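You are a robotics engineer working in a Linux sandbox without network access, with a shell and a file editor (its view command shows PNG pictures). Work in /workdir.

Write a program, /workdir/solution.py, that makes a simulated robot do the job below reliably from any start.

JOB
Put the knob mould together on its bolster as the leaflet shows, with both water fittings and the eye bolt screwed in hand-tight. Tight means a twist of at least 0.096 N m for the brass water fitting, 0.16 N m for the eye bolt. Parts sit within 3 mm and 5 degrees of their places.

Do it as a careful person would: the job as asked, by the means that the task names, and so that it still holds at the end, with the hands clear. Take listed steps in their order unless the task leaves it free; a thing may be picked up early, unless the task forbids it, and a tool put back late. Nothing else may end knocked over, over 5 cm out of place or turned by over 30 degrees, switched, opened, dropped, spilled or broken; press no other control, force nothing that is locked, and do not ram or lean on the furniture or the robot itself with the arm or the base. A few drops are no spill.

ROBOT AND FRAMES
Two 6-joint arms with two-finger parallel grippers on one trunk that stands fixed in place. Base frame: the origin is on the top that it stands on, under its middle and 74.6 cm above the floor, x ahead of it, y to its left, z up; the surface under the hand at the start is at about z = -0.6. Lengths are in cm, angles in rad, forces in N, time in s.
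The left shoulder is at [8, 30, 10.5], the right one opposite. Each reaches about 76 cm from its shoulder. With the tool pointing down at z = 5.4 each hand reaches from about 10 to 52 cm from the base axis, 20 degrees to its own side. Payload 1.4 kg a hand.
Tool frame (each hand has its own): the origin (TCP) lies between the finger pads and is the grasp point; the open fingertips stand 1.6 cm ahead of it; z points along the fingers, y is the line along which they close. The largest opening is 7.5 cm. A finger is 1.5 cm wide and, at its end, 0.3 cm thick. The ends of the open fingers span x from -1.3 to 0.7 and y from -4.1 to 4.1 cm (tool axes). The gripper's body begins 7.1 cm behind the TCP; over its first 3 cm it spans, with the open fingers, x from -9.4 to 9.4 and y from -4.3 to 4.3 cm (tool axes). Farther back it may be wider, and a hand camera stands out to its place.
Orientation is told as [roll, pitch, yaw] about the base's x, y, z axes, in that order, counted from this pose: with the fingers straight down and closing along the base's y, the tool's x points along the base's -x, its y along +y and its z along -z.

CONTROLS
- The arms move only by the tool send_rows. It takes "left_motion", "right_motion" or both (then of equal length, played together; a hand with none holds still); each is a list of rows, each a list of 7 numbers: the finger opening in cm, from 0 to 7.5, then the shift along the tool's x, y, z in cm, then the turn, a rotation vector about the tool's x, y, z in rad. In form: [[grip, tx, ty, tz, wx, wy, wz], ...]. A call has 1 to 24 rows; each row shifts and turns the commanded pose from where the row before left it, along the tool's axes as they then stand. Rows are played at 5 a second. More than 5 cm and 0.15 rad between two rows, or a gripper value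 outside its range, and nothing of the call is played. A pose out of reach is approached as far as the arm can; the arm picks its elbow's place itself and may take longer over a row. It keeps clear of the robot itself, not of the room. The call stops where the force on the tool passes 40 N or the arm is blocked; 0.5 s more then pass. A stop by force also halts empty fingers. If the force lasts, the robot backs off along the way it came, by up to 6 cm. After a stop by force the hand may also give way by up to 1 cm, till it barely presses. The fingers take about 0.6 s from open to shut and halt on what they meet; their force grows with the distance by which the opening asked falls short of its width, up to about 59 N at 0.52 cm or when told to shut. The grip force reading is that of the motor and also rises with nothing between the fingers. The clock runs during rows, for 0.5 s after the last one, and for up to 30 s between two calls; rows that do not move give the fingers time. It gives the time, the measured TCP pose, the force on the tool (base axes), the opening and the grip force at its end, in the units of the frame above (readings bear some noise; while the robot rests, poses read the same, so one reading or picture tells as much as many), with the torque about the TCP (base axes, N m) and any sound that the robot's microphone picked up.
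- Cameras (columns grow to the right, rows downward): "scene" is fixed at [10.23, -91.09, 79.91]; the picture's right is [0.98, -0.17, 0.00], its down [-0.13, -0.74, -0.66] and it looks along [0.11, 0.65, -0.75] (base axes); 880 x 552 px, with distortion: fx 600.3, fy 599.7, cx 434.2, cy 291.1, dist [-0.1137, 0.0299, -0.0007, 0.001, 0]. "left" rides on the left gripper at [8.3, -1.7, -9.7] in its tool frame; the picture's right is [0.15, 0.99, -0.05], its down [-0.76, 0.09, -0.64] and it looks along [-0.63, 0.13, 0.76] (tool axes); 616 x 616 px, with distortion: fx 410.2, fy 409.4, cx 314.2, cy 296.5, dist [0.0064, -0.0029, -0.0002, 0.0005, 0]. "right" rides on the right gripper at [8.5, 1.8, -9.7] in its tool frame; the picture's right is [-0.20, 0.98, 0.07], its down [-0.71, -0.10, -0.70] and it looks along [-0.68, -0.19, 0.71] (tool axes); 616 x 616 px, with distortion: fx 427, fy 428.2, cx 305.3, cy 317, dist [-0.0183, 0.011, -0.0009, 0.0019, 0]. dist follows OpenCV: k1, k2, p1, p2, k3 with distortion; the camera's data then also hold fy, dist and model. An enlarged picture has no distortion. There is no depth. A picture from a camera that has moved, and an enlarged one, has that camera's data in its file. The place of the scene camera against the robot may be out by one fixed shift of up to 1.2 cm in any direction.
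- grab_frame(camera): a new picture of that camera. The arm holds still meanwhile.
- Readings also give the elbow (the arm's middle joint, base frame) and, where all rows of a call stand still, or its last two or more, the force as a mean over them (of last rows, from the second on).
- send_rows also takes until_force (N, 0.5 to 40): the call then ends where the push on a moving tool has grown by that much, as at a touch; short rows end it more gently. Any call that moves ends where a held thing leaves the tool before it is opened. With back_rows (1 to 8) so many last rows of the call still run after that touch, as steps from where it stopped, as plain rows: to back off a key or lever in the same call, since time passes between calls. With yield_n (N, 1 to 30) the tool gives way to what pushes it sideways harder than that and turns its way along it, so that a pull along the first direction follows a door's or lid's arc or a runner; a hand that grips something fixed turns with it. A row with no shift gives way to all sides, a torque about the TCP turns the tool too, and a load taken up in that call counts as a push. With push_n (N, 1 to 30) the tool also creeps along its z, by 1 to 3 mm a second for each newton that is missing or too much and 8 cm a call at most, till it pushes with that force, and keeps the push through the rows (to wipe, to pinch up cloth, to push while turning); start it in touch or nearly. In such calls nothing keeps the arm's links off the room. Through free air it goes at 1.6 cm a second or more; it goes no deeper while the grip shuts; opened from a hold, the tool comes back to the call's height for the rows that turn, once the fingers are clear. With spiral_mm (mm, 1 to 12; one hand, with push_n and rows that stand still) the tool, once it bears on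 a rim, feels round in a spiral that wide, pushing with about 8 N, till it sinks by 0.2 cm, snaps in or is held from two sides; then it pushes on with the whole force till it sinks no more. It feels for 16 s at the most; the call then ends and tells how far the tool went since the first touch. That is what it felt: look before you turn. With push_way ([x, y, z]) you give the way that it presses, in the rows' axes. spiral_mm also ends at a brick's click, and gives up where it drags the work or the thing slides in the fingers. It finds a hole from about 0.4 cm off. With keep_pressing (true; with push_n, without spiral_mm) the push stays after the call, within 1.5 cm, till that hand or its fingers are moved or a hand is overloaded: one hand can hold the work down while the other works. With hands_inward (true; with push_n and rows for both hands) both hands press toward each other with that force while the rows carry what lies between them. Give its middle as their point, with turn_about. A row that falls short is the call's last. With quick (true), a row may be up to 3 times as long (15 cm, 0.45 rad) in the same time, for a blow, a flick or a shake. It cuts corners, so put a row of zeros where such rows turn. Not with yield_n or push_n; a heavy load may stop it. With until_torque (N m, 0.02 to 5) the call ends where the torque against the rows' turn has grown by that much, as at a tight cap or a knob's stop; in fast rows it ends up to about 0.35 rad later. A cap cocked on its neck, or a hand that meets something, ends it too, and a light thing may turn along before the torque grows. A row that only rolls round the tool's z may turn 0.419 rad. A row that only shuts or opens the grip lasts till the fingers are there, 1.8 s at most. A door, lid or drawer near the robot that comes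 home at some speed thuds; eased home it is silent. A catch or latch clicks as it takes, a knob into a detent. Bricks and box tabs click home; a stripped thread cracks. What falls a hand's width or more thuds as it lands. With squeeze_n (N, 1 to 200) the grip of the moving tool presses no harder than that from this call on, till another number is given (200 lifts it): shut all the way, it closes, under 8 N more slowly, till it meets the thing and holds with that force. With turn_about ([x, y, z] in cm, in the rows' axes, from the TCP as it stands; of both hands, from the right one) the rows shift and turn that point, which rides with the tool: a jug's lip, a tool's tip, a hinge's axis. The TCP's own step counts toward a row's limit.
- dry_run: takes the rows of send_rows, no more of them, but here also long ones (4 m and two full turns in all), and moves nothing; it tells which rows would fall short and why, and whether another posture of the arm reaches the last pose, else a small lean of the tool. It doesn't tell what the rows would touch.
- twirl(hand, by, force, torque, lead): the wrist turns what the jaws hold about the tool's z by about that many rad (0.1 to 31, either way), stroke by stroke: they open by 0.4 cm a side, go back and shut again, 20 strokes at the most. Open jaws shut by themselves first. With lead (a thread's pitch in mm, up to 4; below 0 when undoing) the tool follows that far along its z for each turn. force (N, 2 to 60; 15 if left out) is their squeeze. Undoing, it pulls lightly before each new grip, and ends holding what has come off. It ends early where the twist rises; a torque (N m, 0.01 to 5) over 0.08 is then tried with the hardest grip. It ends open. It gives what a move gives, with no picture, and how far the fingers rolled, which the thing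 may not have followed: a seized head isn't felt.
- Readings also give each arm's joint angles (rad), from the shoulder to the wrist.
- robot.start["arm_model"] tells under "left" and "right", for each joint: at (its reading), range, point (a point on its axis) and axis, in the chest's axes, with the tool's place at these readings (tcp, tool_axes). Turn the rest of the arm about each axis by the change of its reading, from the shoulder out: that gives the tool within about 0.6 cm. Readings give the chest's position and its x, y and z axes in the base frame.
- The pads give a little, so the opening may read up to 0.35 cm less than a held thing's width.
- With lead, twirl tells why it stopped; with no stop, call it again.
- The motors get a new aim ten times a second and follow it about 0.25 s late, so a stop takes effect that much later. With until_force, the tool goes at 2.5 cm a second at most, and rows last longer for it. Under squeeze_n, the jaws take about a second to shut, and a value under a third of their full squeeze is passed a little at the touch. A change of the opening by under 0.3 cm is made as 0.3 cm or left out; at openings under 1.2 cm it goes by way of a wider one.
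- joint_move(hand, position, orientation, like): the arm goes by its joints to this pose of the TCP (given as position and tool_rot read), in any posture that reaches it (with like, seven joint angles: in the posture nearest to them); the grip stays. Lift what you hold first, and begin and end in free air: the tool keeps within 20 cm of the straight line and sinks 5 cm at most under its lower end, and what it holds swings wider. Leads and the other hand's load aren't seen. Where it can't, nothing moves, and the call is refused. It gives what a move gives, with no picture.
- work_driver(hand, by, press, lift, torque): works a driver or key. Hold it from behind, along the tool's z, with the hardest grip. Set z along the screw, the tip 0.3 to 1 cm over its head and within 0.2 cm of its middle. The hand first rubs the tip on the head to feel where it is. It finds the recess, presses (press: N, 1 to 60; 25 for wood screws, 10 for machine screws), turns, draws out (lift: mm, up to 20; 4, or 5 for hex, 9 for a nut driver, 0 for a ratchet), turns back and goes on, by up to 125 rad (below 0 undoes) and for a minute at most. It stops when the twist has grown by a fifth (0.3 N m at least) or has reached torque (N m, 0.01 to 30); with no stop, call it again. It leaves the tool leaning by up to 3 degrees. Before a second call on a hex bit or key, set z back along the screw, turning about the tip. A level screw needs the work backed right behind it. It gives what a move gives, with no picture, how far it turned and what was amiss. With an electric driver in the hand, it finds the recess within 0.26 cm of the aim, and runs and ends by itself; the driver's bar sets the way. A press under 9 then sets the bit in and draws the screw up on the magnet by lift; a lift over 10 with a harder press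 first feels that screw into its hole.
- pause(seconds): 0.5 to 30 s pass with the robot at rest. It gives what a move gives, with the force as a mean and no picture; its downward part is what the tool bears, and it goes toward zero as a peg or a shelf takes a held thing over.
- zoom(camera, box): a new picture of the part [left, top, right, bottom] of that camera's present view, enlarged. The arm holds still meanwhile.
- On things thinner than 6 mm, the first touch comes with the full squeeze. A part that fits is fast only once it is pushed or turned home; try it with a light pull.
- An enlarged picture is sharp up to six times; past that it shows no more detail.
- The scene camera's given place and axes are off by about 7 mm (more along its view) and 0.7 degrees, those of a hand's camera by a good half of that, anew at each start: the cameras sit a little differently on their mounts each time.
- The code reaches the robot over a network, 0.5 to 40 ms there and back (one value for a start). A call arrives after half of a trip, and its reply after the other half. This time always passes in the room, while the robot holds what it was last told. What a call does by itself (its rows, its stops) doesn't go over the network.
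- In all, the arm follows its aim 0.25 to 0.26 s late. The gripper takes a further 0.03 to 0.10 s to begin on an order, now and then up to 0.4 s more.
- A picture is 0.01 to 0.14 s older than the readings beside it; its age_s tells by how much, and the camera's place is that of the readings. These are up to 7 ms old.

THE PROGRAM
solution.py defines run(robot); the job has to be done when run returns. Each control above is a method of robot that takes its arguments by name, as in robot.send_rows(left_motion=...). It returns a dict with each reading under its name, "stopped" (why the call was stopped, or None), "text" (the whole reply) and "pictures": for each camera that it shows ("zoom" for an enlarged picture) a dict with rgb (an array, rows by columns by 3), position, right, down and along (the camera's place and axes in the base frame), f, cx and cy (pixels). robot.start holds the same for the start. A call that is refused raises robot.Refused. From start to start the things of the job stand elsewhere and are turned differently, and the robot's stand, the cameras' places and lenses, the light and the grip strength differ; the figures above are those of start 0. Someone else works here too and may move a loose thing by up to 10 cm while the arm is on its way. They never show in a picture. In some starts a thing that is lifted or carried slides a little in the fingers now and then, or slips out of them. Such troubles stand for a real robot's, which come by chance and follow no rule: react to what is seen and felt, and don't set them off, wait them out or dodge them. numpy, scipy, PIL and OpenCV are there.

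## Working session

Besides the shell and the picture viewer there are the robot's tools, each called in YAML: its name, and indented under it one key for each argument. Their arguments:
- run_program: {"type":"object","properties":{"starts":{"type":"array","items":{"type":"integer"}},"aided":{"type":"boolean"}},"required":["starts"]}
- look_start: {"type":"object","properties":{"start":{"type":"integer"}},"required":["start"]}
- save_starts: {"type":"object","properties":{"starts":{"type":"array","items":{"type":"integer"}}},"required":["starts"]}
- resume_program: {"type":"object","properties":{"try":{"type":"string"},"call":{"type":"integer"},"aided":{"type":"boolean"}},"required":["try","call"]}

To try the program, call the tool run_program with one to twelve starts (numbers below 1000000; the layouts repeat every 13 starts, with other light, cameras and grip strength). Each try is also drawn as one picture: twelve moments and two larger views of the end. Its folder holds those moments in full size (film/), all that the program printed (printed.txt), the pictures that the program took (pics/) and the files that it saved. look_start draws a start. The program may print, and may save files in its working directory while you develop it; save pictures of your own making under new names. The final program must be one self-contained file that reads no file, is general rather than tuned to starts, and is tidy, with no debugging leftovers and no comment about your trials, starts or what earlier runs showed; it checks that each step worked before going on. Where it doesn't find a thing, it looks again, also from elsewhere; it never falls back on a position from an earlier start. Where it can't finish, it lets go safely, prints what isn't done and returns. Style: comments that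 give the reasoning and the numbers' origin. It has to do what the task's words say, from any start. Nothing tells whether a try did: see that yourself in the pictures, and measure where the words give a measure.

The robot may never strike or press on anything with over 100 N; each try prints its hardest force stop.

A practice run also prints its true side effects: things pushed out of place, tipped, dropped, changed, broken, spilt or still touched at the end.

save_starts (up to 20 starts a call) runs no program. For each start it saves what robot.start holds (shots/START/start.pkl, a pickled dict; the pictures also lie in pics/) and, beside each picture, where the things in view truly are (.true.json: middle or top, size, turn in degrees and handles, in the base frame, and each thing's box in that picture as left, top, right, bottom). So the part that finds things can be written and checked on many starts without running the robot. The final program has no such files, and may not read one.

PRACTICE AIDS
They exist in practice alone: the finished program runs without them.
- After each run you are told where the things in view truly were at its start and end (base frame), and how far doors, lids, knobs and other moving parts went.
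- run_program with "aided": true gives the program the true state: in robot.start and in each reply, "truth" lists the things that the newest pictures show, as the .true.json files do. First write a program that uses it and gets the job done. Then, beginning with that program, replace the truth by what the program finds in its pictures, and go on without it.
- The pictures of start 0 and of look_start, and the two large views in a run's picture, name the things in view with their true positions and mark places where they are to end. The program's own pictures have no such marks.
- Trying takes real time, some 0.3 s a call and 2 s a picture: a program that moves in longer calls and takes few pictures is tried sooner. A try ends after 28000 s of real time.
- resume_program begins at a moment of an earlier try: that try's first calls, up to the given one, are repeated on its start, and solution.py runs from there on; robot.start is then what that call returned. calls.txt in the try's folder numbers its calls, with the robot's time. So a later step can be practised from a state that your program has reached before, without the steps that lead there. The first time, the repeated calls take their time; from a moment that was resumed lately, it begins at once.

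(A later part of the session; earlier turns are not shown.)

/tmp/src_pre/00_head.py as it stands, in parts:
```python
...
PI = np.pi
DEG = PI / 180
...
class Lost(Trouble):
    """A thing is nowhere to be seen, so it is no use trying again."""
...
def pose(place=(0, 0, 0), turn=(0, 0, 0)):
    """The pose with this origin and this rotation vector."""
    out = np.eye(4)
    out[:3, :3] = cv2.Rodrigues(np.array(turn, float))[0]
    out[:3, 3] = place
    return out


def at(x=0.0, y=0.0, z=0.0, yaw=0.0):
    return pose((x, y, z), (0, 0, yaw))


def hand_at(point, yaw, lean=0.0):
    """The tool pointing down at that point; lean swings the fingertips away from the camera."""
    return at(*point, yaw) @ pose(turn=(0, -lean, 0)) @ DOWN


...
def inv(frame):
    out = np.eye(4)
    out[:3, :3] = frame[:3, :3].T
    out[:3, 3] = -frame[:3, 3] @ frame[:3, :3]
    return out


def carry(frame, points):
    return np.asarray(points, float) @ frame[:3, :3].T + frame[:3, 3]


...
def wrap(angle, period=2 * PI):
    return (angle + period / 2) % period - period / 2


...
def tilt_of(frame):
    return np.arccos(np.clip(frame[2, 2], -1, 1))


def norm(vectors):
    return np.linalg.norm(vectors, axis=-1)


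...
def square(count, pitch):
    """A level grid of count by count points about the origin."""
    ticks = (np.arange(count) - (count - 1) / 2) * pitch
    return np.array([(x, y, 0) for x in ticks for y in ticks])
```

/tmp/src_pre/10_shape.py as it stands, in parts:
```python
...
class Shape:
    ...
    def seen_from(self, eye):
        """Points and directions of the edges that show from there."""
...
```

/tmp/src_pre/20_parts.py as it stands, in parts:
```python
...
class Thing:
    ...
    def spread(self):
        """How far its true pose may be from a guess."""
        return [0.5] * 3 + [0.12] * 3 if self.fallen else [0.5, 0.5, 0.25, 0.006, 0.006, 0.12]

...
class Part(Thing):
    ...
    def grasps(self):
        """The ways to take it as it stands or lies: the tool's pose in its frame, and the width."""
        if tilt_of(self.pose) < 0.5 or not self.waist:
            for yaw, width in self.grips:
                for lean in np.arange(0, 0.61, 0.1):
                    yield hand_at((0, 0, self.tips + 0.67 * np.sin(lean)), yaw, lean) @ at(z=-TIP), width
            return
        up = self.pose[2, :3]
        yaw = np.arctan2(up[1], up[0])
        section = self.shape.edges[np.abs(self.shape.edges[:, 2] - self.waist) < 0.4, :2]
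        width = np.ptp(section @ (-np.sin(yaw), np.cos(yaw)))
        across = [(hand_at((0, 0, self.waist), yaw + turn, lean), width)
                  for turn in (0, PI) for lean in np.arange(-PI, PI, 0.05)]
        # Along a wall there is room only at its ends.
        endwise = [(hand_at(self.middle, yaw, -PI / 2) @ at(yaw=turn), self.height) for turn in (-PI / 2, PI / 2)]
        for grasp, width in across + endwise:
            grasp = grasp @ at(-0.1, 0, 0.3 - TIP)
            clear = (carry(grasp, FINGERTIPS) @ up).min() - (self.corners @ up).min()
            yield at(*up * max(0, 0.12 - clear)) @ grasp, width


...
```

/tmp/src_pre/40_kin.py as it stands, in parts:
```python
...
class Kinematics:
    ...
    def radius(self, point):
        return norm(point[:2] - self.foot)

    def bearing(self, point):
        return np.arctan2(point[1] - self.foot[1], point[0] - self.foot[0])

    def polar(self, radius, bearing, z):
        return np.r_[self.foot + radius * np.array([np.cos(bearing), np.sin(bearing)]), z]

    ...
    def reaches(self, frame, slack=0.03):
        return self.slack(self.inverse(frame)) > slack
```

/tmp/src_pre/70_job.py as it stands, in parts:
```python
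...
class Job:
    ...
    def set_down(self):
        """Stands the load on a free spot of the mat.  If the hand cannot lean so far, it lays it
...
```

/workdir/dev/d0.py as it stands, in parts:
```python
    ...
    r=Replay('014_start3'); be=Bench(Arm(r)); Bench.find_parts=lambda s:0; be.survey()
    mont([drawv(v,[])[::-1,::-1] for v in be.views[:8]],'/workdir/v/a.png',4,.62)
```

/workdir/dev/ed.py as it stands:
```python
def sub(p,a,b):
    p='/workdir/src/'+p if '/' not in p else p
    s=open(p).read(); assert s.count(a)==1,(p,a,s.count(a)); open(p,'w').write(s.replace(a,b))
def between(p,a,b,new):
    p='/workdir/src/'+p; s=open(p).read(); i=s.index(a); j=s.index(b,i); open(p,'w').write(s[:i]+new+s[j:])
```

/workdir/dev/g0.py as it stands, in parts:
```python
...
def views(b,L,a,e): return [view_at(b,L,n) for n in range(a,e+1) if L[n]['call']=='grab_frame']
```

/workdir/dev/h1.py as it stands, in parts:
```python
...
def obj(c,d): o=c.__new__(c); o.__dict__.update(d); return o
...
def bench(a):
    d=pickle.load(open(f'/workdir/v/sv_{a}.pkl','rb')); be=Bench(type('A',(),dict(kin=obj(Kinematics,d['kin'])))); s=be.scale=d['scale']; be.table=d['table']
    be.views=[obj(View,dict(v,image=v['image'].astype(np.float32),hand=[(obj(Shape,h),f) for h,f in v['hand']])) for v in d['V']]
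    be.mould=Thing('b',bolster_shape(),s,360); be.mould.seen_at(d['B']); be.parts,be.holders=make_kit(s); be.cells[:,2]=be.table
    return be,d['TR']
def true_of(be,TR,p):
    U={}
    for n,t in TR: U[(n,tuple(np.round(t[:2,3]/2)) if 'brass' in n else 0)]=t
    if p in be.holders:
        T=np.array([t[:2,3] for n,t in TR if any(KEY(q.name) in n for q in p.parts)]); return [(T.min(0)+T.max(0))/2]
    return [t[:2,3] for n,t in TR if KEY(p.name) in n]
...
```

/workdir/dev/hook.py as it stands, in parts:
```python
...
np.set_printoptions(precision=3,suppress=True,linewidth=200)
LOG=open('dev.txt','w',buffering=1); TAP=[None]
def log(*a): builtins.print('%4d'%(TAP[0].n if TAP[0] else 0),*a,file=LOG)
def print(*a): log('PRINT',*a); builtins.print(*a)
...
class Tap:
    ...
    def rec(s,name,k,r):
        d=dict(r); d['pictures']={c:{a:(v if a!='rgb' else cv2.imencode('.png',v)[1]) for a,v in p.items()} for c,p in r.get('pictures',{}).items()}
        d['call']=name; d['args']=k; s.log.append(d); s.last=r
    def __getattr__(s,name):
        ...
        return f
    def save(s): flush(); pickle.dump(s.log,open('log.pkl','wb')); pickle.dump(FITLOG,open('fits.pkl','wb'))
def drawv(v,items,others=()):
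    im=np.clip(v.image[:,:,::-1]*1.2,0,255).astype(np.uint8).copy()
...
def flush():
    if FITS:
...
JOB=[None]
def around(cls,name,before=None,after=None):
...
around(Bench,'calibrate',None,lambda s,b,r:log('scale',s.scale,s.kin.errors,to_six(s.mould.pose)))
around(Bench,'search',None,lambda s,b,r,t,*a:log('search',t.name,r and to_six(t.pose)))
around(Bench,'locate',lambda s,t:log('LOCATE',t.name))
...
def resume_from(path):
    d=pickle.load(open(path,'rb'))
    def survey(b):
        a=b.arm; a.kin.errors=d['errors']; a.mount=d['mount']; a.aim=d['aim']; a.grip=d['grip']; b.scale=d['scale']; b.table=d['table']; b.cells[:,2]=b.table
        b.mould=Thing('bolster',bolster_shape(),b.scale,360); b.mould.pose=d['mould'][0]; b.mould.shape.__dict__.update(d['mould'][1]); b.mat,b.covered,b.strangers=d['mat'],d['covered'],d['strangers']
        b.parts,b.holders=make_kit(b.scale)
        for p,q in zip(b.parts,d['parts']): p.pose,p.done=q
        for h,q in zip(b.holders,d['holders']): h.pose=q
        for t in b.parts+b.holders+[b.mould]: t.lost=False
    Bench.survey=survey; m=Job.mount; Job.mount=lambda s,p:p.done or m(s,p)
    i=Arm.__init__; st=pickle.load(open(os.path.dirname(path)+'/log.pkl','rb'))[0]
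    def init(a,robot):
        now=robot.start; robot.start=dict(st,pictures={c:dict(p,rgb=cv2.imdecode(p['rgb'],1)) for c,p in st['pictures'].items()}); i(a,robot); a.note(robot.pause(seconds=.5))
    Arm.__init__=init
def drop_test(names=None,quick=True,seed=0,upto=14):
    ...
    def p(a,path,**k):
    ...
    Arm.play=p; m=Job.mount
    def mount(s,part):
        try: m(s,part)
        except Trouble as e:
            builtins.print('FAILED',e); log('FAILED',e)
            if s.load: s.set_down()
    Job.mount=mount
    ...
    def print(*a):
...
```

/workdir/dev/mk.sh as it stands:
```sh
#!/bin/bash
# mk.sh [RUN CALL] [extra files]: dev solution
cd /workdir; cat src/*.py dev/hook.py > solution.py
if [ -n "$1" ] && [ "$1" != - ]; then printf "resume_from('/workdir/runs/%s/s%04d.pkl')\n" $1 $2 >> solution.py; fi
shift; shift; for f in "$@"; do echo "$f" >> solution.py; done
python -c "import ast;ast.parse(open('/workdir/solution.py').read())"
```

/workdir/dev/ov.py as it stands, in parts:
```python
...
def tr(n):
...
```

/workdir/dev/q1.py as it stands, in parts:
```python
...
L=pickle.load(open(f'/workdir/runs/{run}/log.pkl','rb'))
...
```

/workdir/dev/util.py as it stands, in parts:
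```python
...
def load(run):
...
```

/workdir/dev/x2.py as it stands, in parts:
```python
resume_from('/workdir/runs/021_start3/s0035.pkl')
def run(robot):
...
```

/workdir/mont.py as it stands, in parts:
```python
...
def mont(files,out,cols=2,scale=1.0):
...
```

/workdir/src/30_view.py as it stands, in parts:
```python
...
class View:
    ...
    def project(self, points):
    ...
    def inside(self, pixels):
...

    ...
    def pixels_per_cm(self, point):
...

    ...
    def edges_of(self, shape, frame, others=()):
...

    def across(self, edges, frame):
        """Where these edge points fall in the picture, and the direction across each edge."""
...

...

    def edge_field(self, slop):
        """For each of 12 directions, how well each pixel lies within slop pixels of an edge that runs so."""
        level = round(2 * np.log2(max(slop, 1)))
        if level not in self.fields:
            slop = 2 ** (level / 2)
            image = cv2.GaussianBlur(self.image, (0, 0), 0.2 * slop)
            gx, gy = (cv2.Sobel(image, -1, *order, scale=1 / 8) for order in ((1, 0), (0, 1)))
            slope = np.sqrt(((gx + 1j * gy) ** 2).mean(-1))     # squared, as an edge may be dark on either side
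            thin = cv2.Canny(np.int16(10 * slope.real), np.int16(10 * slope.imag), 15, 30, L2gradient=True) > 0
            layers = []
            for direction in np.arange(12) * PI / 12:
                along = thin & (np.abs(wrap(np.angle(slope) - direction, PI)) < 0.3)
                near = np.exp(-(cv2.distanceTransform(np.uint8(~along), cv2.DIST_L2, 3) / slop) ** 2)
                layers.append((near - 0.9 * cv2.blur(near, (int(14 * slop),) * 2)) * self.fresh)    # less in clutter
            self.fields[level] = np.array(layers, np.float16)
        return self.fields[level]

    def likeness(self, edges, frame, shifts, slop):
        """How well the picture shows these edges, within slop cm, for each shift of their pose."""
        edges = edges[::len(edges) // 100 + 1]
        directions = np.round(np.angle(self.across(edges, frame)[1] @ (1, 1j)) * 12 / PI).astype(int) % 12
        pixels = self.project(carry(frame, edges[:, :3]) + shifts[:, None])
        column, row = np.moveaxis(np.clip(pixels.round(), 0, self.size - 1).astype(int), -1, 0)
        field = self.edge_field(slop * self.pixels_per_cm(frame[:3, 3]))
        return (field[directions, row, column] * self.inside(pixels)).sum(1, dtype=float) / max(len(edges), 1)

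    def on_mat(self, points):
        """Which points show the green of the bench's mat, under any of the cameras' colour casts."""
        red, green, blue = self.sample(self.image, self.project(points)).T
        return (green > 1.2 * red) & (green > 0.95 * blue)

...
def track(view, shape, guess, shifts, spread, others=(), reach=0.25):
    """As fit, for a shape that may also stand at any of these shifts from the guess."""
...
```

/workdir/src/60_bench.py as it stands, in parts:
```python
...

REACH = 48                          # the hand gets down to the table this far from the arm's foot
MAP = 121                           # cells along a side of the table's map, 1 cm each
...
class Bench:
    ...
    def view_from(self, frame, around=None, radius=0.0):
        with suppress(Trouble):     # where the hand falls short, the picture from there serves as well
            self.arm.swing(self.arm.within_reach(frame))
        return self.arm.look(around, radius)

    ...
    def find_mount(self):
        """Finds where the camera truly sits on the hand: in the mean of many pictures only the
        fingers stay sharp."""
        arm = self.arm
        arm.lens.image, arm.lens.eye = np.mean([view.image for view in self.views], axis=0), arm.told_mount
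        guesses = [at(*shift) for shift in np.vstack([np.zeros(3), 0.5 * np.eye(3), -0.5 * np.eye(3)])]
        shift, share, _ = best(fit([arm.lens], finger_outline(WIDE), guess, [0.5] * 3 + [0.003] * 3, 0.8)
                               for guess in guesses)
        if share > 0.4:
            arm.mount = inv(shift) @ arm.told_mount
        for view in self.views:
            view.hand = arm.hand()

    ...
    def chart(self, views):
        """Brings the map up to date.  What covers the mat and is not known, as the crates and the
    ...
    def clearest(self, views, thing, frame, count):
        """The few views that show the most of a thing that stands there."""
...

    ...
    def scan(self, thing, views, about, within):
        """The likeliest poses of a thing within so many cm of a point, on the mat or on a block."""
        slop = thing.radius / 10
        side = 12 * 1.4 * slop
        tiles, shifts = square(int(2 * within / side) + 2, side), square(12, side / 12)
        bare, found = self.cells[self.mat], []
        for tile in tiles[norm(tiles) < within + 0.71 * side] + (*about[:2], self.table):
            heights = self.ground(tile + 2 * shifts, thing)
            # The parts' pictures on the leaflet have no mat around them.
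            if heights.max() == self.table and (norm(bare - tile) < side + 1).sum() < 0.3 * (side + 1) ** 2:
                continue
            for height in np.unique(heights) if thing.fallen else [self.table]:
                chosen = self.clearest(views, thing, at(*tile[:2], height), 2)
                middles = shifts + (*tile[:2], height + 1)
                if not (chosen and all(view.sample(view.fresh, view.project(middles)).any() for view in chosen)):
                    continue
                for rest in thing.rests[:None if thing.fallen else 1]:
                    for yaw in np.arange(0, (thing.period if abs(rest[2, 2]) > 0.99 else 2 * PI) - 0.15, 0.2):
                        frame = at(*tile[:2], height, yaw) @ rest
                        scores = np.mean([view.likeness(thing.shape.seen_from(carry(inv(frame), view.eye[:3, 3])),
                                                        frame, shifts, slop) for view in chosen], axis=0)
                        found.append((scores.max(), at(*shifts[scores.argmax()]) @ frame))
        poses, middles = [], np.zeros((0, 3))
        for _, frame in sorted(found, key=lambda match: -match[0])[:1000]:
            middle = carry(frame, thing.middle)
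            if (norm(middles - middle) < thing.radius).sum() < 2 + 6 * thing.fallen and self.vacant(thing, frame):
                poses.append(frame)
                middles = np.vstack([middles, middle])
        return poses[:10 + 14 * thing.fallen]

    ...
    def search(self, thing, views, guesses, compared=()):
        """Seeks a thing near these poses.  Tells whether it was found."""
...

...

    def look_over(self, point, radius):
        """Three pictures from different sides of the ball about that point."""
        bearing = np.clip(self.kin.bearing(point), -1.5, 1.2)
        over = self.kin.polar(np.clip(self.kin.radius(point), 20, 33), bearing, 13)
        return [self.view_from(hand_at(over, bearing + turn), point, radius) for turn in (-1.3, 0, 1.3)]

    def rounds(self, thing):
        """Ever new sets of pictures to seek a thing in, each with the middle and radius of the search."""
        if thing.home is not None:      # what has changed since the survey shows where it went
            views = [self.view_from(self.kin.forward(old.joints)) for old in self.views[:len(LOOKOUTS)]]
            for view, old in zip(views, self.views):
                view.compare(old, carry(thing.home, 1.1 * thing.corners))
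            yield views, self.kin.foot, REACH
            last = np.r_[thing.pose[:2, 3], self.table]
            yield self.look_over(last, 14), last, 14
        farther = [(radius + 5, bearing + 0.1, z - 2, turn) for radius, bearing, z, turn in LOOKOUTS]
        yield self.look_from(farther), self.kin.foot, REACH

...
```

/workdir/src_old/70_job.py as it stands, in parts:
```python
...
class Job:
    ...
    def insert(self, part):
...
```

```bash
cd /workdir/dev; grep -E "LOCATE|search round" ../runs/021_start10/dev.txt | head -5; cat > h2.py <<'E'
from h1 import *
ims=[]
for a,k in(('021_start10',5),('021_start3',0)):
    be,TR=bench(a); p=(be.holders+be.parts)[k]; T=np.unique(np.round(true_of(be,TR,p)),axis=0); print(T); be.chart(be.views)
    c=np.r_[true_of(be,TR,p)[0],be.table]; side=1.68*p.radius; tiles=square(int(96/side)+2,side)+(*be.kin.foot,be.table); t=tiles[norm(tiles-c).argmin()]
    print(c,t,[be.views.index(v) for v in be.clearest(be.views,p,at(*t),2)],[be.views.index(v) for v in be.clearest(be.views,p,at(*c),3)],(norm(be.cells[be.mat]-t)<side+1).sum()/(side+1)**2)
    for v in be.clearest(be.views,p,at(*t),2): im=drawv(v,[(p.shape,at(*c))]); ims.append(im[::-1,::-1])
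mont(ims,'/workdir/v/a.png',4,.5)
E
python h2.py
```

```text
  35 search round core [44.155  3.386 -0.058  0.     0.     0.442]
 925 LOCATE sprue bush
 967 LOCATE sprue bush
1004 LOCATE sprue bush
1041 LOCATE sprue bush
[[44.  4.]]
[43.88   3.558 -0.191] [46.116  5.396 -0.191] [7] [7, 8] 2.8429061949011554
[[ 28. -10.]]
[27.687 -9.625 -0.232] [33.163 -2.837 -0.232] [7, 6] [5, 6, 7] 2.4833531298628886
```

View /workdir/v/a.png

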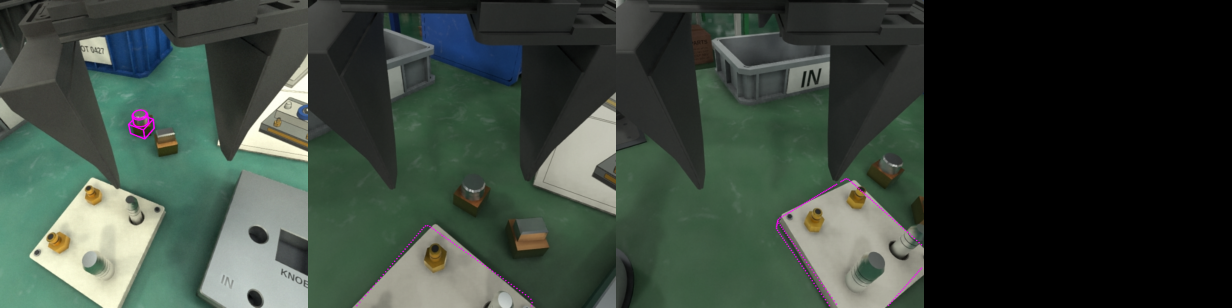

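```bash
cd /workdir; cat > /tmp/e.py <<'E'
import sys; sys.path.insert(0,'dev')
from ed import *
sub('60_bench.py','''        side = 12 * 1.4 * slop
''','''        side = min(12 * 1.4 * slop, 8)
''')
E
python /tmp/e.py; cd dev; cat > h3.py <<'E'
from h1 import *
src=open('/tmp/src_pre/30_view.py').read(); ns=dict(globals()); exec(src,ns); Old=ns['View']
for a in sys.argv[1:]:
    be,TR=bench(a); be.chart(be.views); o=[]
    for v in be.views: v.old=obj(Old,dict(v.__dict__,fields={}))
    for thing in be.holders+be.parts[3:5]:
        slop=thing.radius/10; side=min(16.8*slop,8); tiles,shifts=square(int(96/side)+2,side),square(12,side/12); bare=be.cells[be.mat]; F=[]; T=np.array(true_of(be,TR,thing))
        for tile in tiles[norm(tiles)<48+.71*side]+(*be.kin.foot,be.table):
            if (norm(bare-tile)<side+1).sum()<.3*(side+1)**2: continue
            ch=be.clearest(be.views,thing,at(*tile),2)
            for yaw in np.arange(0,thing.period-.15,.2) if ch else ():
                f=at(*tile,yaw); E=[thing.shape.seen_from(carry(inv(f),v.eye[:3,3])) for v in ch]
                S=np.mean([[v.old.likeness(e,f,shifts,slop),v.likeness(e,f,shifts,slop),v.likeness(e,f,shifts,slop*.65)] for v,e in zip(ch,E)],0); S=np.vstack([S,S[0]+S[1],S[0]+S[2]])
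                d=norm((tile+shifts)[:,None,:2]-T[::7]).min(1); F.append([np.where(d<.8,S,-1).max(1),np.where(d>2.5,S,-1).max(1)])
        F=np.array(F).max(0); o.append(thing.name[:2]+' '+' '.join('%d/%d'%(100*x,100*y) for x,y in F.T))
    print(a,' | '.join(o),flush=True)
E
export OMP_NUM_THREADS=1 OPENBLAS_NUM_THREADS=1; python h3.py 021_start0 021_start3 020_start9 > /tmp/o1.txt 2>&1 & python h3.py 021_start10 020_start7 5; wait; cat /tmp/o1.txt
```

```text
021_start10 sq 77/56 58/33 45/33 134/87 122/86 | lo 66/66 47/37 42/33 114/96 109/94 | ro 40/56 21/44 12/27 61/95 53/79 | ob 59/47 55/32 37/30 115/74 97/66
020_start7 sq 80/62 59/40 55/35 139/90 135/84 | lo 76/64 51/37 43/29 128/94 120/84 | ro 67/64 62/35 52/25 129/83 119/74 | ob 56/49 44/40 33/31 100/82 89/74
5 sq 75/51 61/36 53/33 136/83 128/78 | lo 76/58 49/36 33/34 122/89 105/86 | ro 62/58 55/43 46/30 118/97 109/83 | ob 61/48 50/41 31/31 111/89 92/79
021_start0 sq 83/54 65/35 58/35 148/80 141/71 | lo 67/70 46/48 37/40 108/113 99/103 | ro 63/57 61/36 51/25 124/79 114/74 | ob 57/47 45/46 30/35 103/94 88/83
021_start3 sq 65/53 46/34 45/33 111/86 109/79 | lo 73/59 55/40 43/34 129/87 116/79 | ro 54/56 48/37 38/25 102/88 92/82 | ob 52/46 54/39 38/33 105/83 89/77
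020_start9 sq 72/46 54/35 47/35 127/80 119/80 | lo 67/73 47/37 28/34 115/110 96/98 | ro 46/45 42/37 28/29 88/77 74/69 | ob 51/49 41/38 33/27 91/80 78/66
```

```bash
cd /workdir/dev; cat > h2.py <<'E'
from h1 import *
be,TR=bench('021_start10'); p=be.parts[3]; f=at(44.155,3.386,-.058,.442); ims=[]
for v in be.views[7:9]:
    u=v.project(carry(f,p.middle)).astype(int); print(u,v.likeness(v.edges_of(p.shape,f),f,square(11,.1),.28).max(),track(v,p.shape,f,square(11,.16),p.spread())[1:],p.radius)
    image = cv2.GaussianBlur(v.image, (0, 0), .7); gx, gy = (cv2.Sobel(image, -1, *order, scale=1 / 8) for order in ((1, 0), (0, 1))); slope = np.sqrt(((gx + 1j * gy) ** 2).mean(-1)) 
    thin = cv2.Canny(np.int16(10 * slope.real), np.int16(10 * slope.imag), 15, 30, L2gradient=True)
    for im in drawv(v,[(p.shape,f)],4,1.5),cv2.resize(np.dstack([thin]*3),None,fx=4,fy=4,interpolation=0): ims.append(cv2.getRectSubPix(im,(280,280),tuple(4.*u))[::-1,::-1])
mont(ims,'/workdir/v/a.png',4,1)
print(be.kin.radius(f[:3,3]))
E
python h2.py
```

```text
[329 371] 0.5948291778564453 (np.float64(0.5987963171062605), 238) 2.8092430054595283
[575 325] 0.5655918121337891 (np.float64(0.5201394946892826), 240) 2.8092430054595283
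50.699398625624745
```

View /workdir/v/a.png

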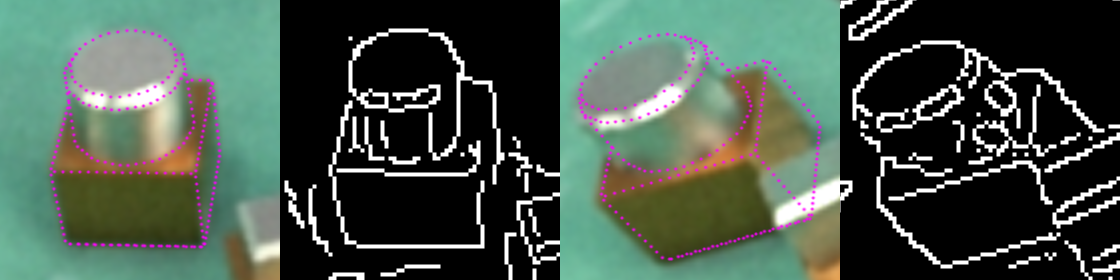

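```bash
cd /workdir/dev; cat > h2.py <<'E'
from h1 import *
be,TR=bench('021_start10'); K=be.kin
for lean in np.arange(0,.9,.1): print('%.1f'%lean,[max(r for r in np.arange(30,70,.5) if K.reaches(hand_at(K.polar(r,.7,z),.7,lean),.05)) for z in(4,6.5)],end='; ')
lay=json.load(open('lay.json')); print()
for k,v in lay.items(): print(k,[(t['name'][:5],round(K.radius(np.array(t['centre']))),round(K.bearing(t['centre']),1).item()) for t in v if 'core' in t['name'] or 'ring' in t['name'] or 'cavity' in t['name']])
E
python h2.py
```

```text
0.0 [np.float64(44.5), np.float64(43.0)]; 0.1 [np.float64(47.5), np.float64(46.5)]; 0.2 [np.float64(50.5), np.float64(49.5)]; 0.3 [np.float64(53.0), np.float64(52.0)]; 0.4 [np.float64(55.5), np.float64(54.5)]; 0.5 [np.float64(58.0), np.float64(57.0)]; 0.6 [np.float64(60.5), np.float64(59.5)]; 0.7 [np.float64(63.0), np.float64(62.0)]; 0.8 [np.float64(65.5), np.float64(64.5)]; 
3 [('round', 40, 0.7), ('oblon', 35, 0.5), ('cavit', 21, -1.1), ('locat', 42, -0.9)]
10 [('round', 51, 0.7), ('oblon', 46, 0.7), ('cavit', 19, -0.8), ('locat', 34, -0.7)]
7 [('round', 34, 0.7), ('oblon', 31, 0.5), ('cavit', 21, -1.4), ('locat', 33, -1.0)]
5 [('round', 50, 0.6), ('oblon', 43, 0.4), ('cavit', 20, -1.1), ('locat', 42, -0.8)]
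4 [('round', 46, 0.7), ('oblon', 39, 0.8), ('cavit', 24, -1.1), ('locat', 39, -0.6)]
9 [('round', 44, 0.8), ('oblon', 41, 0.6), ('cavit', 13, -0.6), ('locat', 30, -0.8)]
0 [('round', 33, 0.6), ('oblon', 36, 0.7), ('cavit', 19, -1.1), ('locat', 37, -1.0)]
1 [('round', 43, 0.7), ('oblon', 40, 0.9), ('cavit', 21, -0.9), ('locat', 31, -0.7)]
2 [('round', 43, 0.9), ('oblon', 31, 0.7), ('cavit', 18, -1.1), ('locat', 40, -0.7)]
11 [('round', 40, 0.7), ('oblon', 46, 0.9), ('cavit', 23, -0.5), ('locat', 39, -0.3)]
12 [('round', 36, 0.7), ('oblon', 31, 0.6), ('cavit', 20, -1.3), ('locat', 37, -0.7)]
6 [('round', 42, 0.8), ('oblon', 41, 0.9), ('cavit', 20, -0.8), ('locat', 35, -0.4)]
```

```bash
cd /workdir; cat > /tmp/e.py <<'E'
import sys; sys.path.insert(0,'dev')
from ed import *
sub('60_bench.py','REACH = 48                          # the hand gets','REACH = 60                          # leaning, the hand gets')
sub('20_parts.py','np.arange(0, 0.61, 0.1)','np.arange(0, 0.71, 0.1)')
between('60_bench.py','''        bearing = np.clip(self.kin.bearing(point), -1.5''','    def rounds(','''        radius, bearing, views = np.clip(self.kin.radius(point) - 1, 20, 33), self.kin.bearing(point), []
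        for aside in (-0.13, 0, 0.13):
            over = self.kin.polar(radius, np.clip(bearing + aside, -1.7, 1.2), 13)
            turn = wrap(np.arctan2(*(point - over)[1::-1]) - bearing)
            views.append(self.view_from(hand_at(over, bearing + np.clip(turn, -1.7, 1.7)), point, size))
        return views

''')
sub('60_bench.py','def look_over(self, point, radius):','def look_over(self, point, size):')
sub('60_bench.py','of the ball about that point."""\n        radius,','of the ball of that radius about a point."""\n        radius,')
E
python /tmp/e.py; cd dev; export OMP_NUM_THREADS=1 OPENBLAS_NUM_THREADS=1; (python h1.py 021_start3 1 2 5 6 > /tmp/o1.txt 2>&1 &) ; timeout 570 python h1.py 021_start10 11 12 13 17; cat /tmp/o1.txt
```

```text
021_start10 90s sq[0] 60 lo[0] 64 IN 60 OU 58 ey 68 ro[0] 56 ob[0] 66 th 49 th 47 ca[0] 50 sp 70 lo[0] 79
11 126s sq[0] 61 lo[2] 59 IN 61 OU 59 ey 68 ro[0] 70 ob[0] 67 th 53 th 51 ca[0] 53 sp 74 lo[0] 76
12 110s sq[0] 64 lo[0] 66 IN 64 OU 50 ey 76 ro[0] 67 ob[0] 72 th 44 th 54 ca[0] 55 sp 78 lo[0] 79
13 104s sq[0] 62 lo[0] 65 IN 62 OU 57 ey 72 ro[0] 67 ob[0] 67 th 53 th 52 ca[0] 52 sp 79 lo[0] 80
17 108s sq[0] 58 lo[0] 65 IN 58 OU 48 ey 64 ro[0] 49 ob[0] 55 th 49 th 48 ca[0] 52 sp 65 lo[0] 70
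021_start3 97s sq[1] 66 lo[0] 62 IN 66 OU 59 ey 67 ro[0] 52 ob[0] 58 th 43 th 46 ca[0] 53 sp 70 lo[0] 67
1 114s sq[0] 60 lo[0] 65 IN 60 OU 58 ey 64 ro[0] 62 ob[0] 65 th 51 th 48 ca[0] 62 sp 74 lo[0] 78
2 114s sq[0] 56 lo[0] 67 IN 56 OU 53 ey 65 ro[0] 62 ob[0] 59 th 49 th 44 ca[0] 48 sp 72 lo[0] 78
5 108s sq[0] 55 lo[0] 60 IN 55 OU 44 ey 61 ro[0] 58 ob[0] 66 th 43 th 47 ca[0] 51 sp 63 lo[0] 70
6 103s sq[0] 59 lo[0] 63 IN 59 OU 56 ey 64 ro[0] 67 ob[0] 74 th 48 th 52 ca[0] 49 sp 75 lo[0] 75/workdir/src/30_view.py:88: RuntimeWarning: overflow encountered in square
  near = np.exp(-(cv2.distanceTransform(np.uint8(~along), cv2.DIST_L2, 3) / slop) ** 2)
```

```bash
cd /workdir; cat > /tmp/e.py <<'E'
import sys; sys.path.insert(0,'dev')
from ed import *
sub('30_view.py','cv2.distanceTransform(np.uint8(~along), cv2.DIST_L2, 3) / slop','cv2.distanceTransform(np.uint8(~along), cv2.DIST_L2, 3).clip(0, 999) / slop')
H='/workdir/dev/hook.py'
sub(H,"around(Bench,'search',","""around(Bench,'survey',None,lambda s,b,r:pickle.dump(([(v.image.astype(np.float16),v.joints) for v in s.views[:8]],[t.home for t in s.parts]),open('views.pkl','wb')))
around(Bench,'candidates',None,lambda s,b,r,t,*a:'locate' in CTX and log('cands',[(*carry(f,t.middle).round(1).tolist(),round(tilt_of(f)/DEG)) for f in r[:3]],true_pose(t.name)))
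def true_pose(name):
    key={'IN':'brass','OUT':'brass'}.get(name.split()[0],name.split()[0]); T=[t for d in TAP[0].log[-20:] for t in d.get('truth') or []]; B=[t for t in T if t['name']=='mould bolster']
    if B:
        B=B[-1]; X=JOB[0].bench.mould.pose@inv(at(*B['centre'][:2],B['foot_top_z'][1],B['yaw']*DEG)); return {(*carry(X,t['centre']).round(1).tolist(),t['tilt']) for t in T if key in t['name']}
around(Bench,'search',""")
sub(H,"        for t in b.parts+b.holders+[b.mould]: t.lost=False\n","""        for t in b.parts+b.holders+[b.mould]: t.lost=False
        V,homes=pickle.load(open(os.path.dirname(path)+'/views.pkl','rb')); b.views=[type('V',(),dict(image=i.astype(np.float32),joints=j)) for i,j in V]
        for p,h in zip(b.parts,homes): p.home=h
""")
E
python /tmp/e.py; dev/mk.sh
```

```text
(no output)
```

run_program:
  starts: [14,15,16,18,19,20,21,22,24,25]
  aided: true

```text
start 14: the program did not end by itself; ended at 41 s after 35 calls; force stops 0; side effects: none; picture: runs/026_start14/film.png
truly, at the start (base frame, cm): thick guide pillar middle [25.8, -5.3, 2.9], turned -89.0 degrees; thin guide pillar middle [19.4, -5.4, 2.5], turned -89.0 degrees; round knob core middle [38.3, -2.0, 1.2], turned -85.0 degrees; oblong cap core middle [32.3, 0.2, 1.2], turned -36.0 degrees; cavity plate middle [19.6, -45.5, 0.7], turned -83.0 degrees; sprue bush middle [28.5, -36.6, 1.9], turned -89.0 degrees; locating ring middle [29.4, -50.0, -0.1], turned -76.0 degrees; brass water fitting middle [25.7, 1.1, 1.7], turned -89.0 degrees; brass water fitting middle [19.4, 1.0, 1.7], turned -89.0 degrees; eye bolt middle [28.6, -42.6, 4.0], turned -89.0 degrees; crate middle [37.2, 32.1, 2.7], turned -7.0 degrees; crate middle [34.4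, -74.8, 2.7], turned -11.0 degrees; crate middle [65.4, 29.8, 5.2], turned -100.0 degrees; mould bolster middle [27.3, -21.1, 1.0], turned -89.0 degrees
truly, at the end (base frame, cm): thick guide pillar middle [25.8, -5.3, 2.9], turned -89.0 degrees; thin guide pillar middle [19.4, -5.4, 2.5], turned -89.0 degrees; round knob core middle [38.3, -2.0, 1.2], turned -85.0 degrees; oblong cap core middle [32.3, 0.2, 1.2], turned -36.0 degrees; cavity plate middle [19.6, -45.5, 0.7], turned -83.0 degrees; sprue bush middle [28.5, -36.6, 1.9], turned -89.0 degrees; locating ring middle [29.4, -50.0, -0.1], turned -76.0 degrees; brass water fitting middle [25.7, 1.1, 1.7], turned -89.0 degrees; brass water fitting middle [19.4, 1.0, 1.7], turned -89.0 degrees; eye bolt middle [28.6, -42.6, 4.0], turned -89.0 degrees; crate middle [37.2, 32.1, 2.7], turned -7.0 degrees; mould bolster middle [27.3, -21.1, 1.0], turned -89.0 degrees; crate middle [65.4, 29.8, 5.2], turned -100.0 degrees; leaflet middle [56.6, -29.1, 12.7], turned -88.0 degrees

start 15: the simulator could not run this start; take another

start 16: the simulator could not run this start; take another

start 18: the program ran to its end; ended at 1625 s after 898 calls; force stops 0; side effects: none; picture: runs/026_start18/film.png
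truly, at the start (base frame, cm): thick guide pillar middle [23.0, -8.6, 3.2], turned -91.0 degrees; thin guide pillar middle [29.0, -8.8, 2.8], turned -91.0 degrees; round knob core middle [46.5, -1.3, 1.6], turned -93.0 degrees; oblong cap core middle [46.4, -14.7, 1.6], turned 13.0 degrees; cavity plate middle [15.2, -47.3, 1.1], turned -75.0 degrees; sprue bush middle [30.9, -40.5, 2.2], turned -91.0 degrees; brass water fitting middle [29.2, -2.7, 2.1], turned -91.0 degrees; brass water fitting middle [23.1, -2.6, 2.1], turned -91.0 degrees; eye bolt middle [30.7, -46.1, 4.3], turned -91.0 degrees; crate middle [42.1, 31.3, 3.0], turned -7.0 degrees; mould bolster middle [32.7, -26.6, 1.4], turned -98.0 degrees; leaflet middle [62.4, -26.0, 13.9], turned -91.0 degrees; crate middle [70.7, 25.4, 5.4], turned -97.0 degrees
truly, at the end (base frame, cm): thick guide pillar middle [33.5, -20.8, 4.2], turned -63.0 degrees; thin guide pillar middle [31.9, -32.4, 3.9], turned 141.0 degrees; cavity plate middle [32.7, -26.6, 4.6], turned -98.0 degrees; sprue bush middle [32.6, -26.6, 5.6], turned -58.0 degrees; locating ring middle [32.6, -26.6, 6.7], turned 162.0 degrees; brass water fitting middle [28.2, -20.9, 4.0], turned -1.0 degrees; brass water fitting middle [26.8, -30.9, 4.0], turned -21.0 degrees; eye bolt middle [37.9, -27.3, 4.7], turned 39.0 degrees; crate middle [42.1, 31.3, 3.0], turned -7.0 degrees; mould bolster middle [32.7, -26.6, 1.4], turned -98.0 degrees; crate middle [70.7, 25.4, 5.4], turned -97.0 degrees; leaflet middle [62.4, -26.0, 13.9], turned -91.0 degrees
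The mould is put together.

start 19: the simulator could not run this start; take another

start 20: the program ran to its end; ended at 1378 s after 897 calls; force stops 0; side effects: none; picture: runs/026_start20/film.png
truly, at the start (base frame, cm): thick guide pillar middle [26.9, -12.8, 3.0], turned -97.0 degrees; thin guide pillar middle [20.5, -12.0, 2.6], turned -97.0 degrees; round knob core middle [32.6, -8.7, 1.2], turned -117.0 degrees; oblong cap core middle [33.3, -14.6, 1.2], turned -36.0 degrees; cavity plate middle [9.7, -50.4, 0.7], turned -45.0 degrees; sprue bush middle [25.5, -44.1, 1.9], turned -97.0 degrees; locating ring middle [25.1, -57.5, -0.1], turned -106.0 degrees; brass water fitting middle [27.6, -6.4, 1.8], turned -97.0 degrees; brass water fitting middle [21.2, -5.6, 1.8], turned -97.0 degrees; eye bolt middle [24.8, -50.0, 4.1], turned -97.0 degrees; crate middle [43.2, 24.8, 2.7], turned -6.0 degrees; leaflet middle [51.3, -33.6, 13.3], turned -110.0 degrees; mould bolster middle [28.1, -30.5, 1.1], turned -102.0 degrees; crate middle [70.3, 17.0, 13.4], turned 76.0 degrees
truly, at the end (base frame, cm): thick guide pillar middle [29.4, -24.4, 4.0], turned -83.0 degrees; thin guide pillar middle [26.7, -36.6, 3.7], turned 135.0 degrees; cavity plate middle [28.1, -30.5, 4.5], turned -102.0 degrees; sprue bush middle [28.1, -30.5, 5.4], turned -61.0 degrees; locating ring middle [28.1, -30.4, 6.7], turned -39.0 degrees; brass water fitting middle [23.7, -24.1, 3.8], turned 11.0 degrees; brass water fitting middle [21.5, -34.6, 3.8], turned -49.0 degrees; eye bolt middle [33.5, -31.7, 4.5], turned -105.0 degrees; crate middle [43.2, 24.8, 2.7], turned -6.0 degrees; mould bolster middle [28.1, -30.5, 1.1], turned -102.0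 degrees; leaflet middle [51.3, -33.6, 13.3], turned -110.0 degrees; crate middle [70.3, 17.0, 13.4], turned 76.0 degrees
The mould is put together.

start 21: the simulator could not run this start; take another

start 22: the simulator could not run this start; take another

start 24: the simulator could not run this start; take another

start 25: the simulator could not run this start; take another
```

```bash
cd /workdir; cat runs/026_start14/printed.txt | tail -3; dmesg 2>/dev/null | grep -i -c "killed process"; ls runs | grep 026; cd dev; export OMP_NUM_THREADS=1; cat >> h1.py <<'E'
    import resource; print('MB',resource.getrusage(resource.RUSAGE_SELF).ru_maxrss//1024)
E
python h1.py 021_start10
```

```text
0
026_start14
026_start15
026_start16
026_start18
026_start19
026_start20
026_start21
026_start22
026_start24
026_start25
021_start10 83s sq[0] 60 lo[0] 64 IN 60 OU 58 ey 68 ro[0] 56 ob[0] 66 th 49 th 47 ca[0] 50 sp 70 lo[0] 79
MB 1274
```

```bash
cd /workdir; cat > /tmp/e.py <<'E'
import sys; sys.path.insert(0,'dev')
from ed import *
between('30_view.py','    def edge_field(','    def on_mat(','''    def edge_field(self, slop):
        """A coarse map for each of 12 directions: how surely (in percent) an edge runs so within slop pixels."""
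        slop = 2 ** (round(2 * np.log2(max(slop, 2))) / 2)
        if slop not in self.fields:
            shrink = min(1, 4 / slop)
            image = cv2.resize(self.image, None, fx=shrink, fy=shrink, interpolation=cv2.INTER_AREA)
            image, span = cv2.GaussianBlur(image, (0, 0), 0.2 * slop * shrink), slop * shrink
            gx, gy = (cv2.Sobel(image, -1, *order, scale=1 / 8) for order in ((1, 0), (0, 1)))
            slope = np.sqrt(((gx + 1j * gy) ** 2).mean(-1))     # squared, as an edge may be dark on either side
            thin = cv2.Canny(np.int16(10 * slope.real), np.int16(10 * slope.imag), 15, 30, L2gradient=True) > 0
            normal, layers = np.angle(slope), []
            for direction in range(12):
                others = ~thin | (np.abs(wrap(normal - direction * PI / 12, PI)) > 0.3)
                near = np.exp(-(cv2.distanceTransform(np.uint8(others), cv2.DIST_L2, 3).clip(0, 3 * span) / span) ** 2)
                near -= 0.9 * cv2.blur(near, (int(14 * span),) * 2)     # amid clutter, an edge says little
                layers.append(np.int8(100 * cv2.resize(near, None, fx=1.5 / span, fy=1.5 / span)))
            self.fields[slop] = np.array(layers) * (cv2.resize(self.fresh, layers[0].shape[::-1]) > 0)
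        return self.fields[slop]

    def likeness(self, edges, frame, shifts, slop):
        """How well the picture shows these edges, within slop cm, for each shift of their pose."""
        edges = edges[::len(edges) // 100 + 1]
        field = self.edge_field(slop * self.pixels_per_cm(frame[:3, 3]))
        directions = np.round(np.angle(self.across(edges, frame)[1] @ (1, 1j)) * 12 / PI).astype(int) % 12
        pixels = self.project(carry(frame, edges[:, :3]) + shifts[:, None])
        column, row = np.moveaxis((np.clip((pixels + 0.5) / self.size, 0, 0.999) * field.shape[:0:-1]).astype(int), -1, 0)
        return (field[directions, row, column] * self.inside(pixels)).sum(1) / (100 * max(len(edges), 1))

''')
sub('60_bench.py','np.mean([view.image for view in self.views], axis=0)','sum(view.image for view in self.views) / len(self.views)')
H='/workdir/dev/hook.py'
sub(H,"s.log.append(d); s.last=r","pickle.dump(d,STREAM); STREAM.flush(); s.log=s.log[-40:]+[dict(d,pictures=0)]; s.last=s.log[-1]")
sub(H,"TAP=[None]","TAP=[None]; STREAM=open('log.pkl','wb')")
sub(H,"pickle.dump(s.log,open('log.pkl','wb')); ","")
sub(H,"'/log.pkl','rb'))[0]","'/log.pkl','rb')); st=st[0] if isinstance(st,list) else st")
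E
python /tmp/e.py; cd dev; cat >> util.py <<'E'

def load_log(run,upto=10**9):
    f=open(f'/workdir/runs/{run}/log.pkl','rb'); L=[]
    try:
        while len(L)<=upto: L.append(pickle.load(f))
    except EOFError: pass
    return L[0] if isinstance(L[0],list) else L
E
sed -i "s#pickle.load(open(f'/workdir/runs/{\([a-z.]*\(\[1\]\)\?\)}/log.pkl','rb'))#load_log(\1)#" raw.py ov.py tr.py q1.py q2.py d0.py; grep -l "log.pkl" *.py; export OMP_NUM_THREADS=1; python g6.py > /tmp/o2.txt & python h1.py 021_start10 11 021_start3; wait; cat /tmp/o2.txt; cat ov.py
```

```text
base0.py
base1.py
collect.py
g1.py
g2.py
g3.py
g4.py
g5.py
hook.py
k5.py
k6.py
l1.py
r1.py
util.py
021_start10 60s sq[0] 60 lo[0] 64 IN 60 OU 58 ey 68 ro[0] 56 ob[0] 66 th 49 th 47 ca[0] 50 sp 70 lo[0] 79
11 78s sq[0] 61 lo[1] 58 IN 61 OU 60 ey 69 ro[0] 70 ob[0] 67 th 53 th 51 ca[0] 53 sp 74 lo[0] 76
021_start3 61s sq[2] 66 lo[0] 62 IN 66 OU 59 ey 67 ro[0] 52 ob[0] 58 th 43 th 46 ca[0] 53 sp 70 lo[0] 67
MB 446
OUT wate  46 28s | d 2.5 tilt 131 sh 0.25
eye bolt 101 24s | d 0.6 tilt  99 sh 0.49 | d 1.8 tilt  27 sh 0.23
oblong c  90 27s | d 0.4 tilt  90 sh 0.40 | d 3.9 tilt 118 sh 0.22
thick pi   0 13s | d 0.3 tilt   2 sh 0.32 | d 7.4 tilt 147 sh 0.30
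thin pil   0 13s | d 0.6 tilt  27 sh 0.38 | d 6.1 tilt 144 sh 0.37
cavity p  20 37s | d 0.3 tilt  20 sh 0.46 | d 7.5 tilt  20 sh 0.17
sprue bu  71 13s | d 0.4 tilt  71 sh 0.44 | d 4.0 tilt  87 sh 0.32
locating  14 9s | d 0.3 tilt  14 sh 0.61 | d 3.7 tilt  36 sh 0.36
IN water  90 30s | d 0.1 tilt  90 sh 0.46 | d 6.1 tilt  57 sh 0.27
eye bolt   0 30s | d 0.2 tilt   0 sh 0.62 | d 2.9 tilt  21 sh 0.23
round co  90 13s | d 0.3 tilt  90 sh 0.60 | d 1.5 tilt  91 sh 0.43
oblong c  62 29s | d 0.1 tilt  62 sh 0.57 | d 1.6 tilt 117 sh 0.44
thick pi  90 15s | d 0.6 tilt  90 sh 0.32 | d 9.6 tilt  45 sh 0.44
thin pil  70 15s | d 0.7 tilt  72 sh 0.56 | d 4.5 tilt 149 sh 0.40
import sys,re,pickle
run=sys.argv[1]; mx=int(sys.argv[2]) if len(sys.argv)>2 else 14; only=sys.argv[3:]
L=load_log(run); k=99; name=''
def tr(n):
    key={'IN':'brass','OUT':'brass'}.get(name,name)
    for m in range(n,max(n-10,0),-1):
        t=[t for t in L[m].get('truth') or [] if key in t['name']]
        if t: t=max(t,key=lambda t:t['tilt']); return 'T(%g %g %g t%d)'%(*t['centre'],t['tilt'])
    return 'T()'
for l in open(f'/workdir/runs/{run}/dev.txt'):
    m=re.match(r'\s*(\d+) +(\S+) ?(.*)',l)
    if not m: continue
    n,w,r=int(m[1]),m[2],m[3]; v=[float(x) for x in re.findall(r'-?\d+\.\d*',r)]; o=None
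    if w=='=====': name=r.split()[0]; k=0 if not only or name in only else 99; o='\n%s@%d'%(name,n)
    elif w=='DROP': o='DROP@%d z%.0f'%(n,v[2])
    elif w=='search' and name: o='%d search(%s) %s'%(n,' '.join('%.1f'%x for x in v[:3]),tr(n))
    elif w=='refind': o='rf%.0f'%(100*v[-1])
    elif w=='regard': o='rg%.0f'%(100*v[-2])
    elif w=='grasp': o='G%.2f'%v[-2]
    elif w=='grip' and (v[-1]>35 or 'False' in r): o='grip@%d %.2f/%.2f'%(n,v[0],v[1])
    elif w=='--' and r in('start','set_down'): o=r
    elif w=='PRINT' and 'test drop' not in r: o='!%d'%n+r.split(':')[-1][:28]
    elif w in('DONE','FAILED') and (not only or name in only): print(w,n,end=' ')
    if o:
        k+=1
        if k<=mx: print(o,end=' ')
print()
```

```bash
cd /workdir; sed -i '1s/.*/import sys,re,pickle; sys.path.insert(0,"\/workdir\/dev"); from util import load_log/' dev/ov.py; for r in 026_start18 026_start20; do python dev/ov.py $r 30; grep -E "stopped|PRINT" runs/$r/dev.txt | cut -c1-150 | head -5; done; cd dev; export OMP_NUM_THREADS=1; python -c "
from lib import *
import resource; print('MB',resource.getrusage(resource.RUSAGE_SELF).ru_maxrss//1024)"; python h1.py 5
```

```text
IN@35 G0.00 rf64 rf68 grip@45 1.61/1.73 rg55 start rg62 rg63 DONE 163 
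OUT@163 G0.00 rf66 rf68 grip@178 1.61/1.73 rg58 start rg62 rg64 DONE 293 
eye@293 G0.00 rf70 rf72 grip@304 0.72/0.81 rg65 start rg73 rg75 grip@340 0.74/0.81 grip@354 0.74/0.81 grip@367 0.72/0.81 grip@378 0.74/0.81 grip@412 0.74/0.81 grip@424 0.74/0.81 DONE 498 
round@498 G0.20 rf55 rf56 grip@514 2.47/2.54 rg61 start rg67 rg68 DONE 549 
oblong@549 G0.10 rf75 rf72 grip@565 1.46/1.52 rg74 start rg77 rg79 DONE 609 
thick@609 G0.00 rf72 rf69 grip@621 1.51/1.62 rg78 start rg79 rg79 DONE 694 
thin@694 G0.00 rf77 rf78 grip@706 1.18/1.32 rg84 start rg85 rg84 DONE 744 
cavity@744 G0.20 rf54 rf53 grip@755 5.54/5.58 rg53 start rg55 rg55 DONE 799 
sprue@799 G0.00 rf66 rf63 grip@810 2.69/2.84 rg62 start rg68 rg66 DONE 849 
locating@849 G0.00 rf76 rf76 grip@860 5.11/5.28 rg74 start rg85 rg81 DONE 896 !896The mould is put together. 
 143    [send_rows] ['stopped in row 3 (right hand): the torque grew by the amount asked; the commanded pose is now the measured one']
 276    [send_rows] ['stopped in row 3 (right hand): the torque grew by the amount asked; the commanded pose is now the measured one']
 472    [send_rows] ['stopped in row 3 (right hand): the torque grew by the amount asked; the commanded pose is now the measured one']
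 896 PRINT The mould is put together.

IN@35 G0.00 rf60 rf63 grip@46 1.72/1.82 rg59 start rg51 rg52 DONE 147 
OUT@147 G0.00 rf59 rf60 grip@159 1.72/1.82 rg58 start rg45 rg50 DONE 383 
eye@383 G0.00 rf56 rf55 grip@393 0.79/0.86 rg59 start rg69 rg69 grip@427 0.79/0.86 grip@438 0.79/0.86 grip@449 0.79/0.86 grip@460 0.79/0.86 grip@470 0.79/0.86 grip@484 0.79/0.86 grip@494 0.79/0.86 grip@505 0.79/0.86 grip@516 0.79/0.86 grip@528 0.79/0.86 DONE 555 
round@555 G0.00 rf53 rf61 grip@565 2.67/2.68 rg61 start rg59 rg63 DONE 603 
oblong@603 G0.10 rf66 rf68 grip@613 1.58/1.61 rg69 start rg72 rg72 DONE 649 
thick@649 G0.00 rf64 rf65 grip@658 1.62/1.72 rg71 start rg76 rg76 DONE 693 
thin@693 G0.00 rf76 rf76 grip@703 1.29/1.39 rg75 start rg81 rg77 DONE 738 
cavity@738 G0.00 rf56 rf54 grip@749 5.91/5.90 rg56 start rg58 rg54 DONE 793 
sprue@793 G0.00 rf63 rf61 grip@807 2.87/3.00 rg60 start rg66 rg64 DONE 846 
locating@846 G0.30 rf64 rf57 grip@863 5.45/5.58 rg74 start rg70 rg73 DONE 895 !895The mould is put together. 
 129    [send_rows] ['stopped in row 3 (right hand): the torque grew by the amount asked; the commanded pose is now the measured one']
 365    [send_rows] ['stopped in row 3 (right hand): the torque grew by the amount asked; the commanded pose is now the measured one']
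 530    [send_rows] ['stopped in row 22 (right hand): the torque grew by the amount asked; the commanded pose is now the measured one']
 895 PRINT The mould is put together.
MB 94
5 64s sq[0] 55 lo[0] 61 IN 55 OU 47 ey 61 ro[0] 58 ob[0] 66 th 42 th 47 ca[0] 51 sp 63 lo[0] 70
MB 334
```

```bash
cd /workdir; cat > /tmp/e.py <<'E'
import sys; sys.path.insert(0,'dev')
from ed import *
H='/workdir/dev/hook.py'
sub(H,"""    def mount(s,part):
        try: m(s,part)""","""    began=[0]
    for cls,n in((Job,'take'),(Bench,'locate'),(Job,'start')):
        def budget(s,*a):
            if TAP[0].n-began[0]>260: raise Lost('budget')
        f=getattr(cls,n); setattr(cls,n,lambda s,*a,f=f:budget(s) or f(s,*a))
    def mount(s,part):
        began[0]=TAP[0].n
        try: m(s,part)""")
sub(H,"            if s.load: s.set_down()","            with suppress(Trouble):\n                if s.load: s.set_down()\n            s.load=None")
sub('/workdir/dev/ov.py',"    elif w=='refind'","    elif w=='cands': o='c'+re.sub(r'[ ,]+',' ',r)\n    elif w=='refind'")
sub('/workdir/dev/ov.py',"o='%d search(%s) %s'%(n,' '.join('%.1f'%x for x in v[:3]),tr(n))","o='%d'%n")
sub(H,"for f in r[:3]],true_pose(t.name))","for f in r[:1]],len(r),true_pose(t.name) if len(a)>3 else '')")
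E
python /tmp/e.py; rm -rf runs/026_start1[4569] runs/026_start2[1245] runs/025_start2/log.pkl; dev/mk.sh - - "drop_test()"
```

```text
(no output)
```

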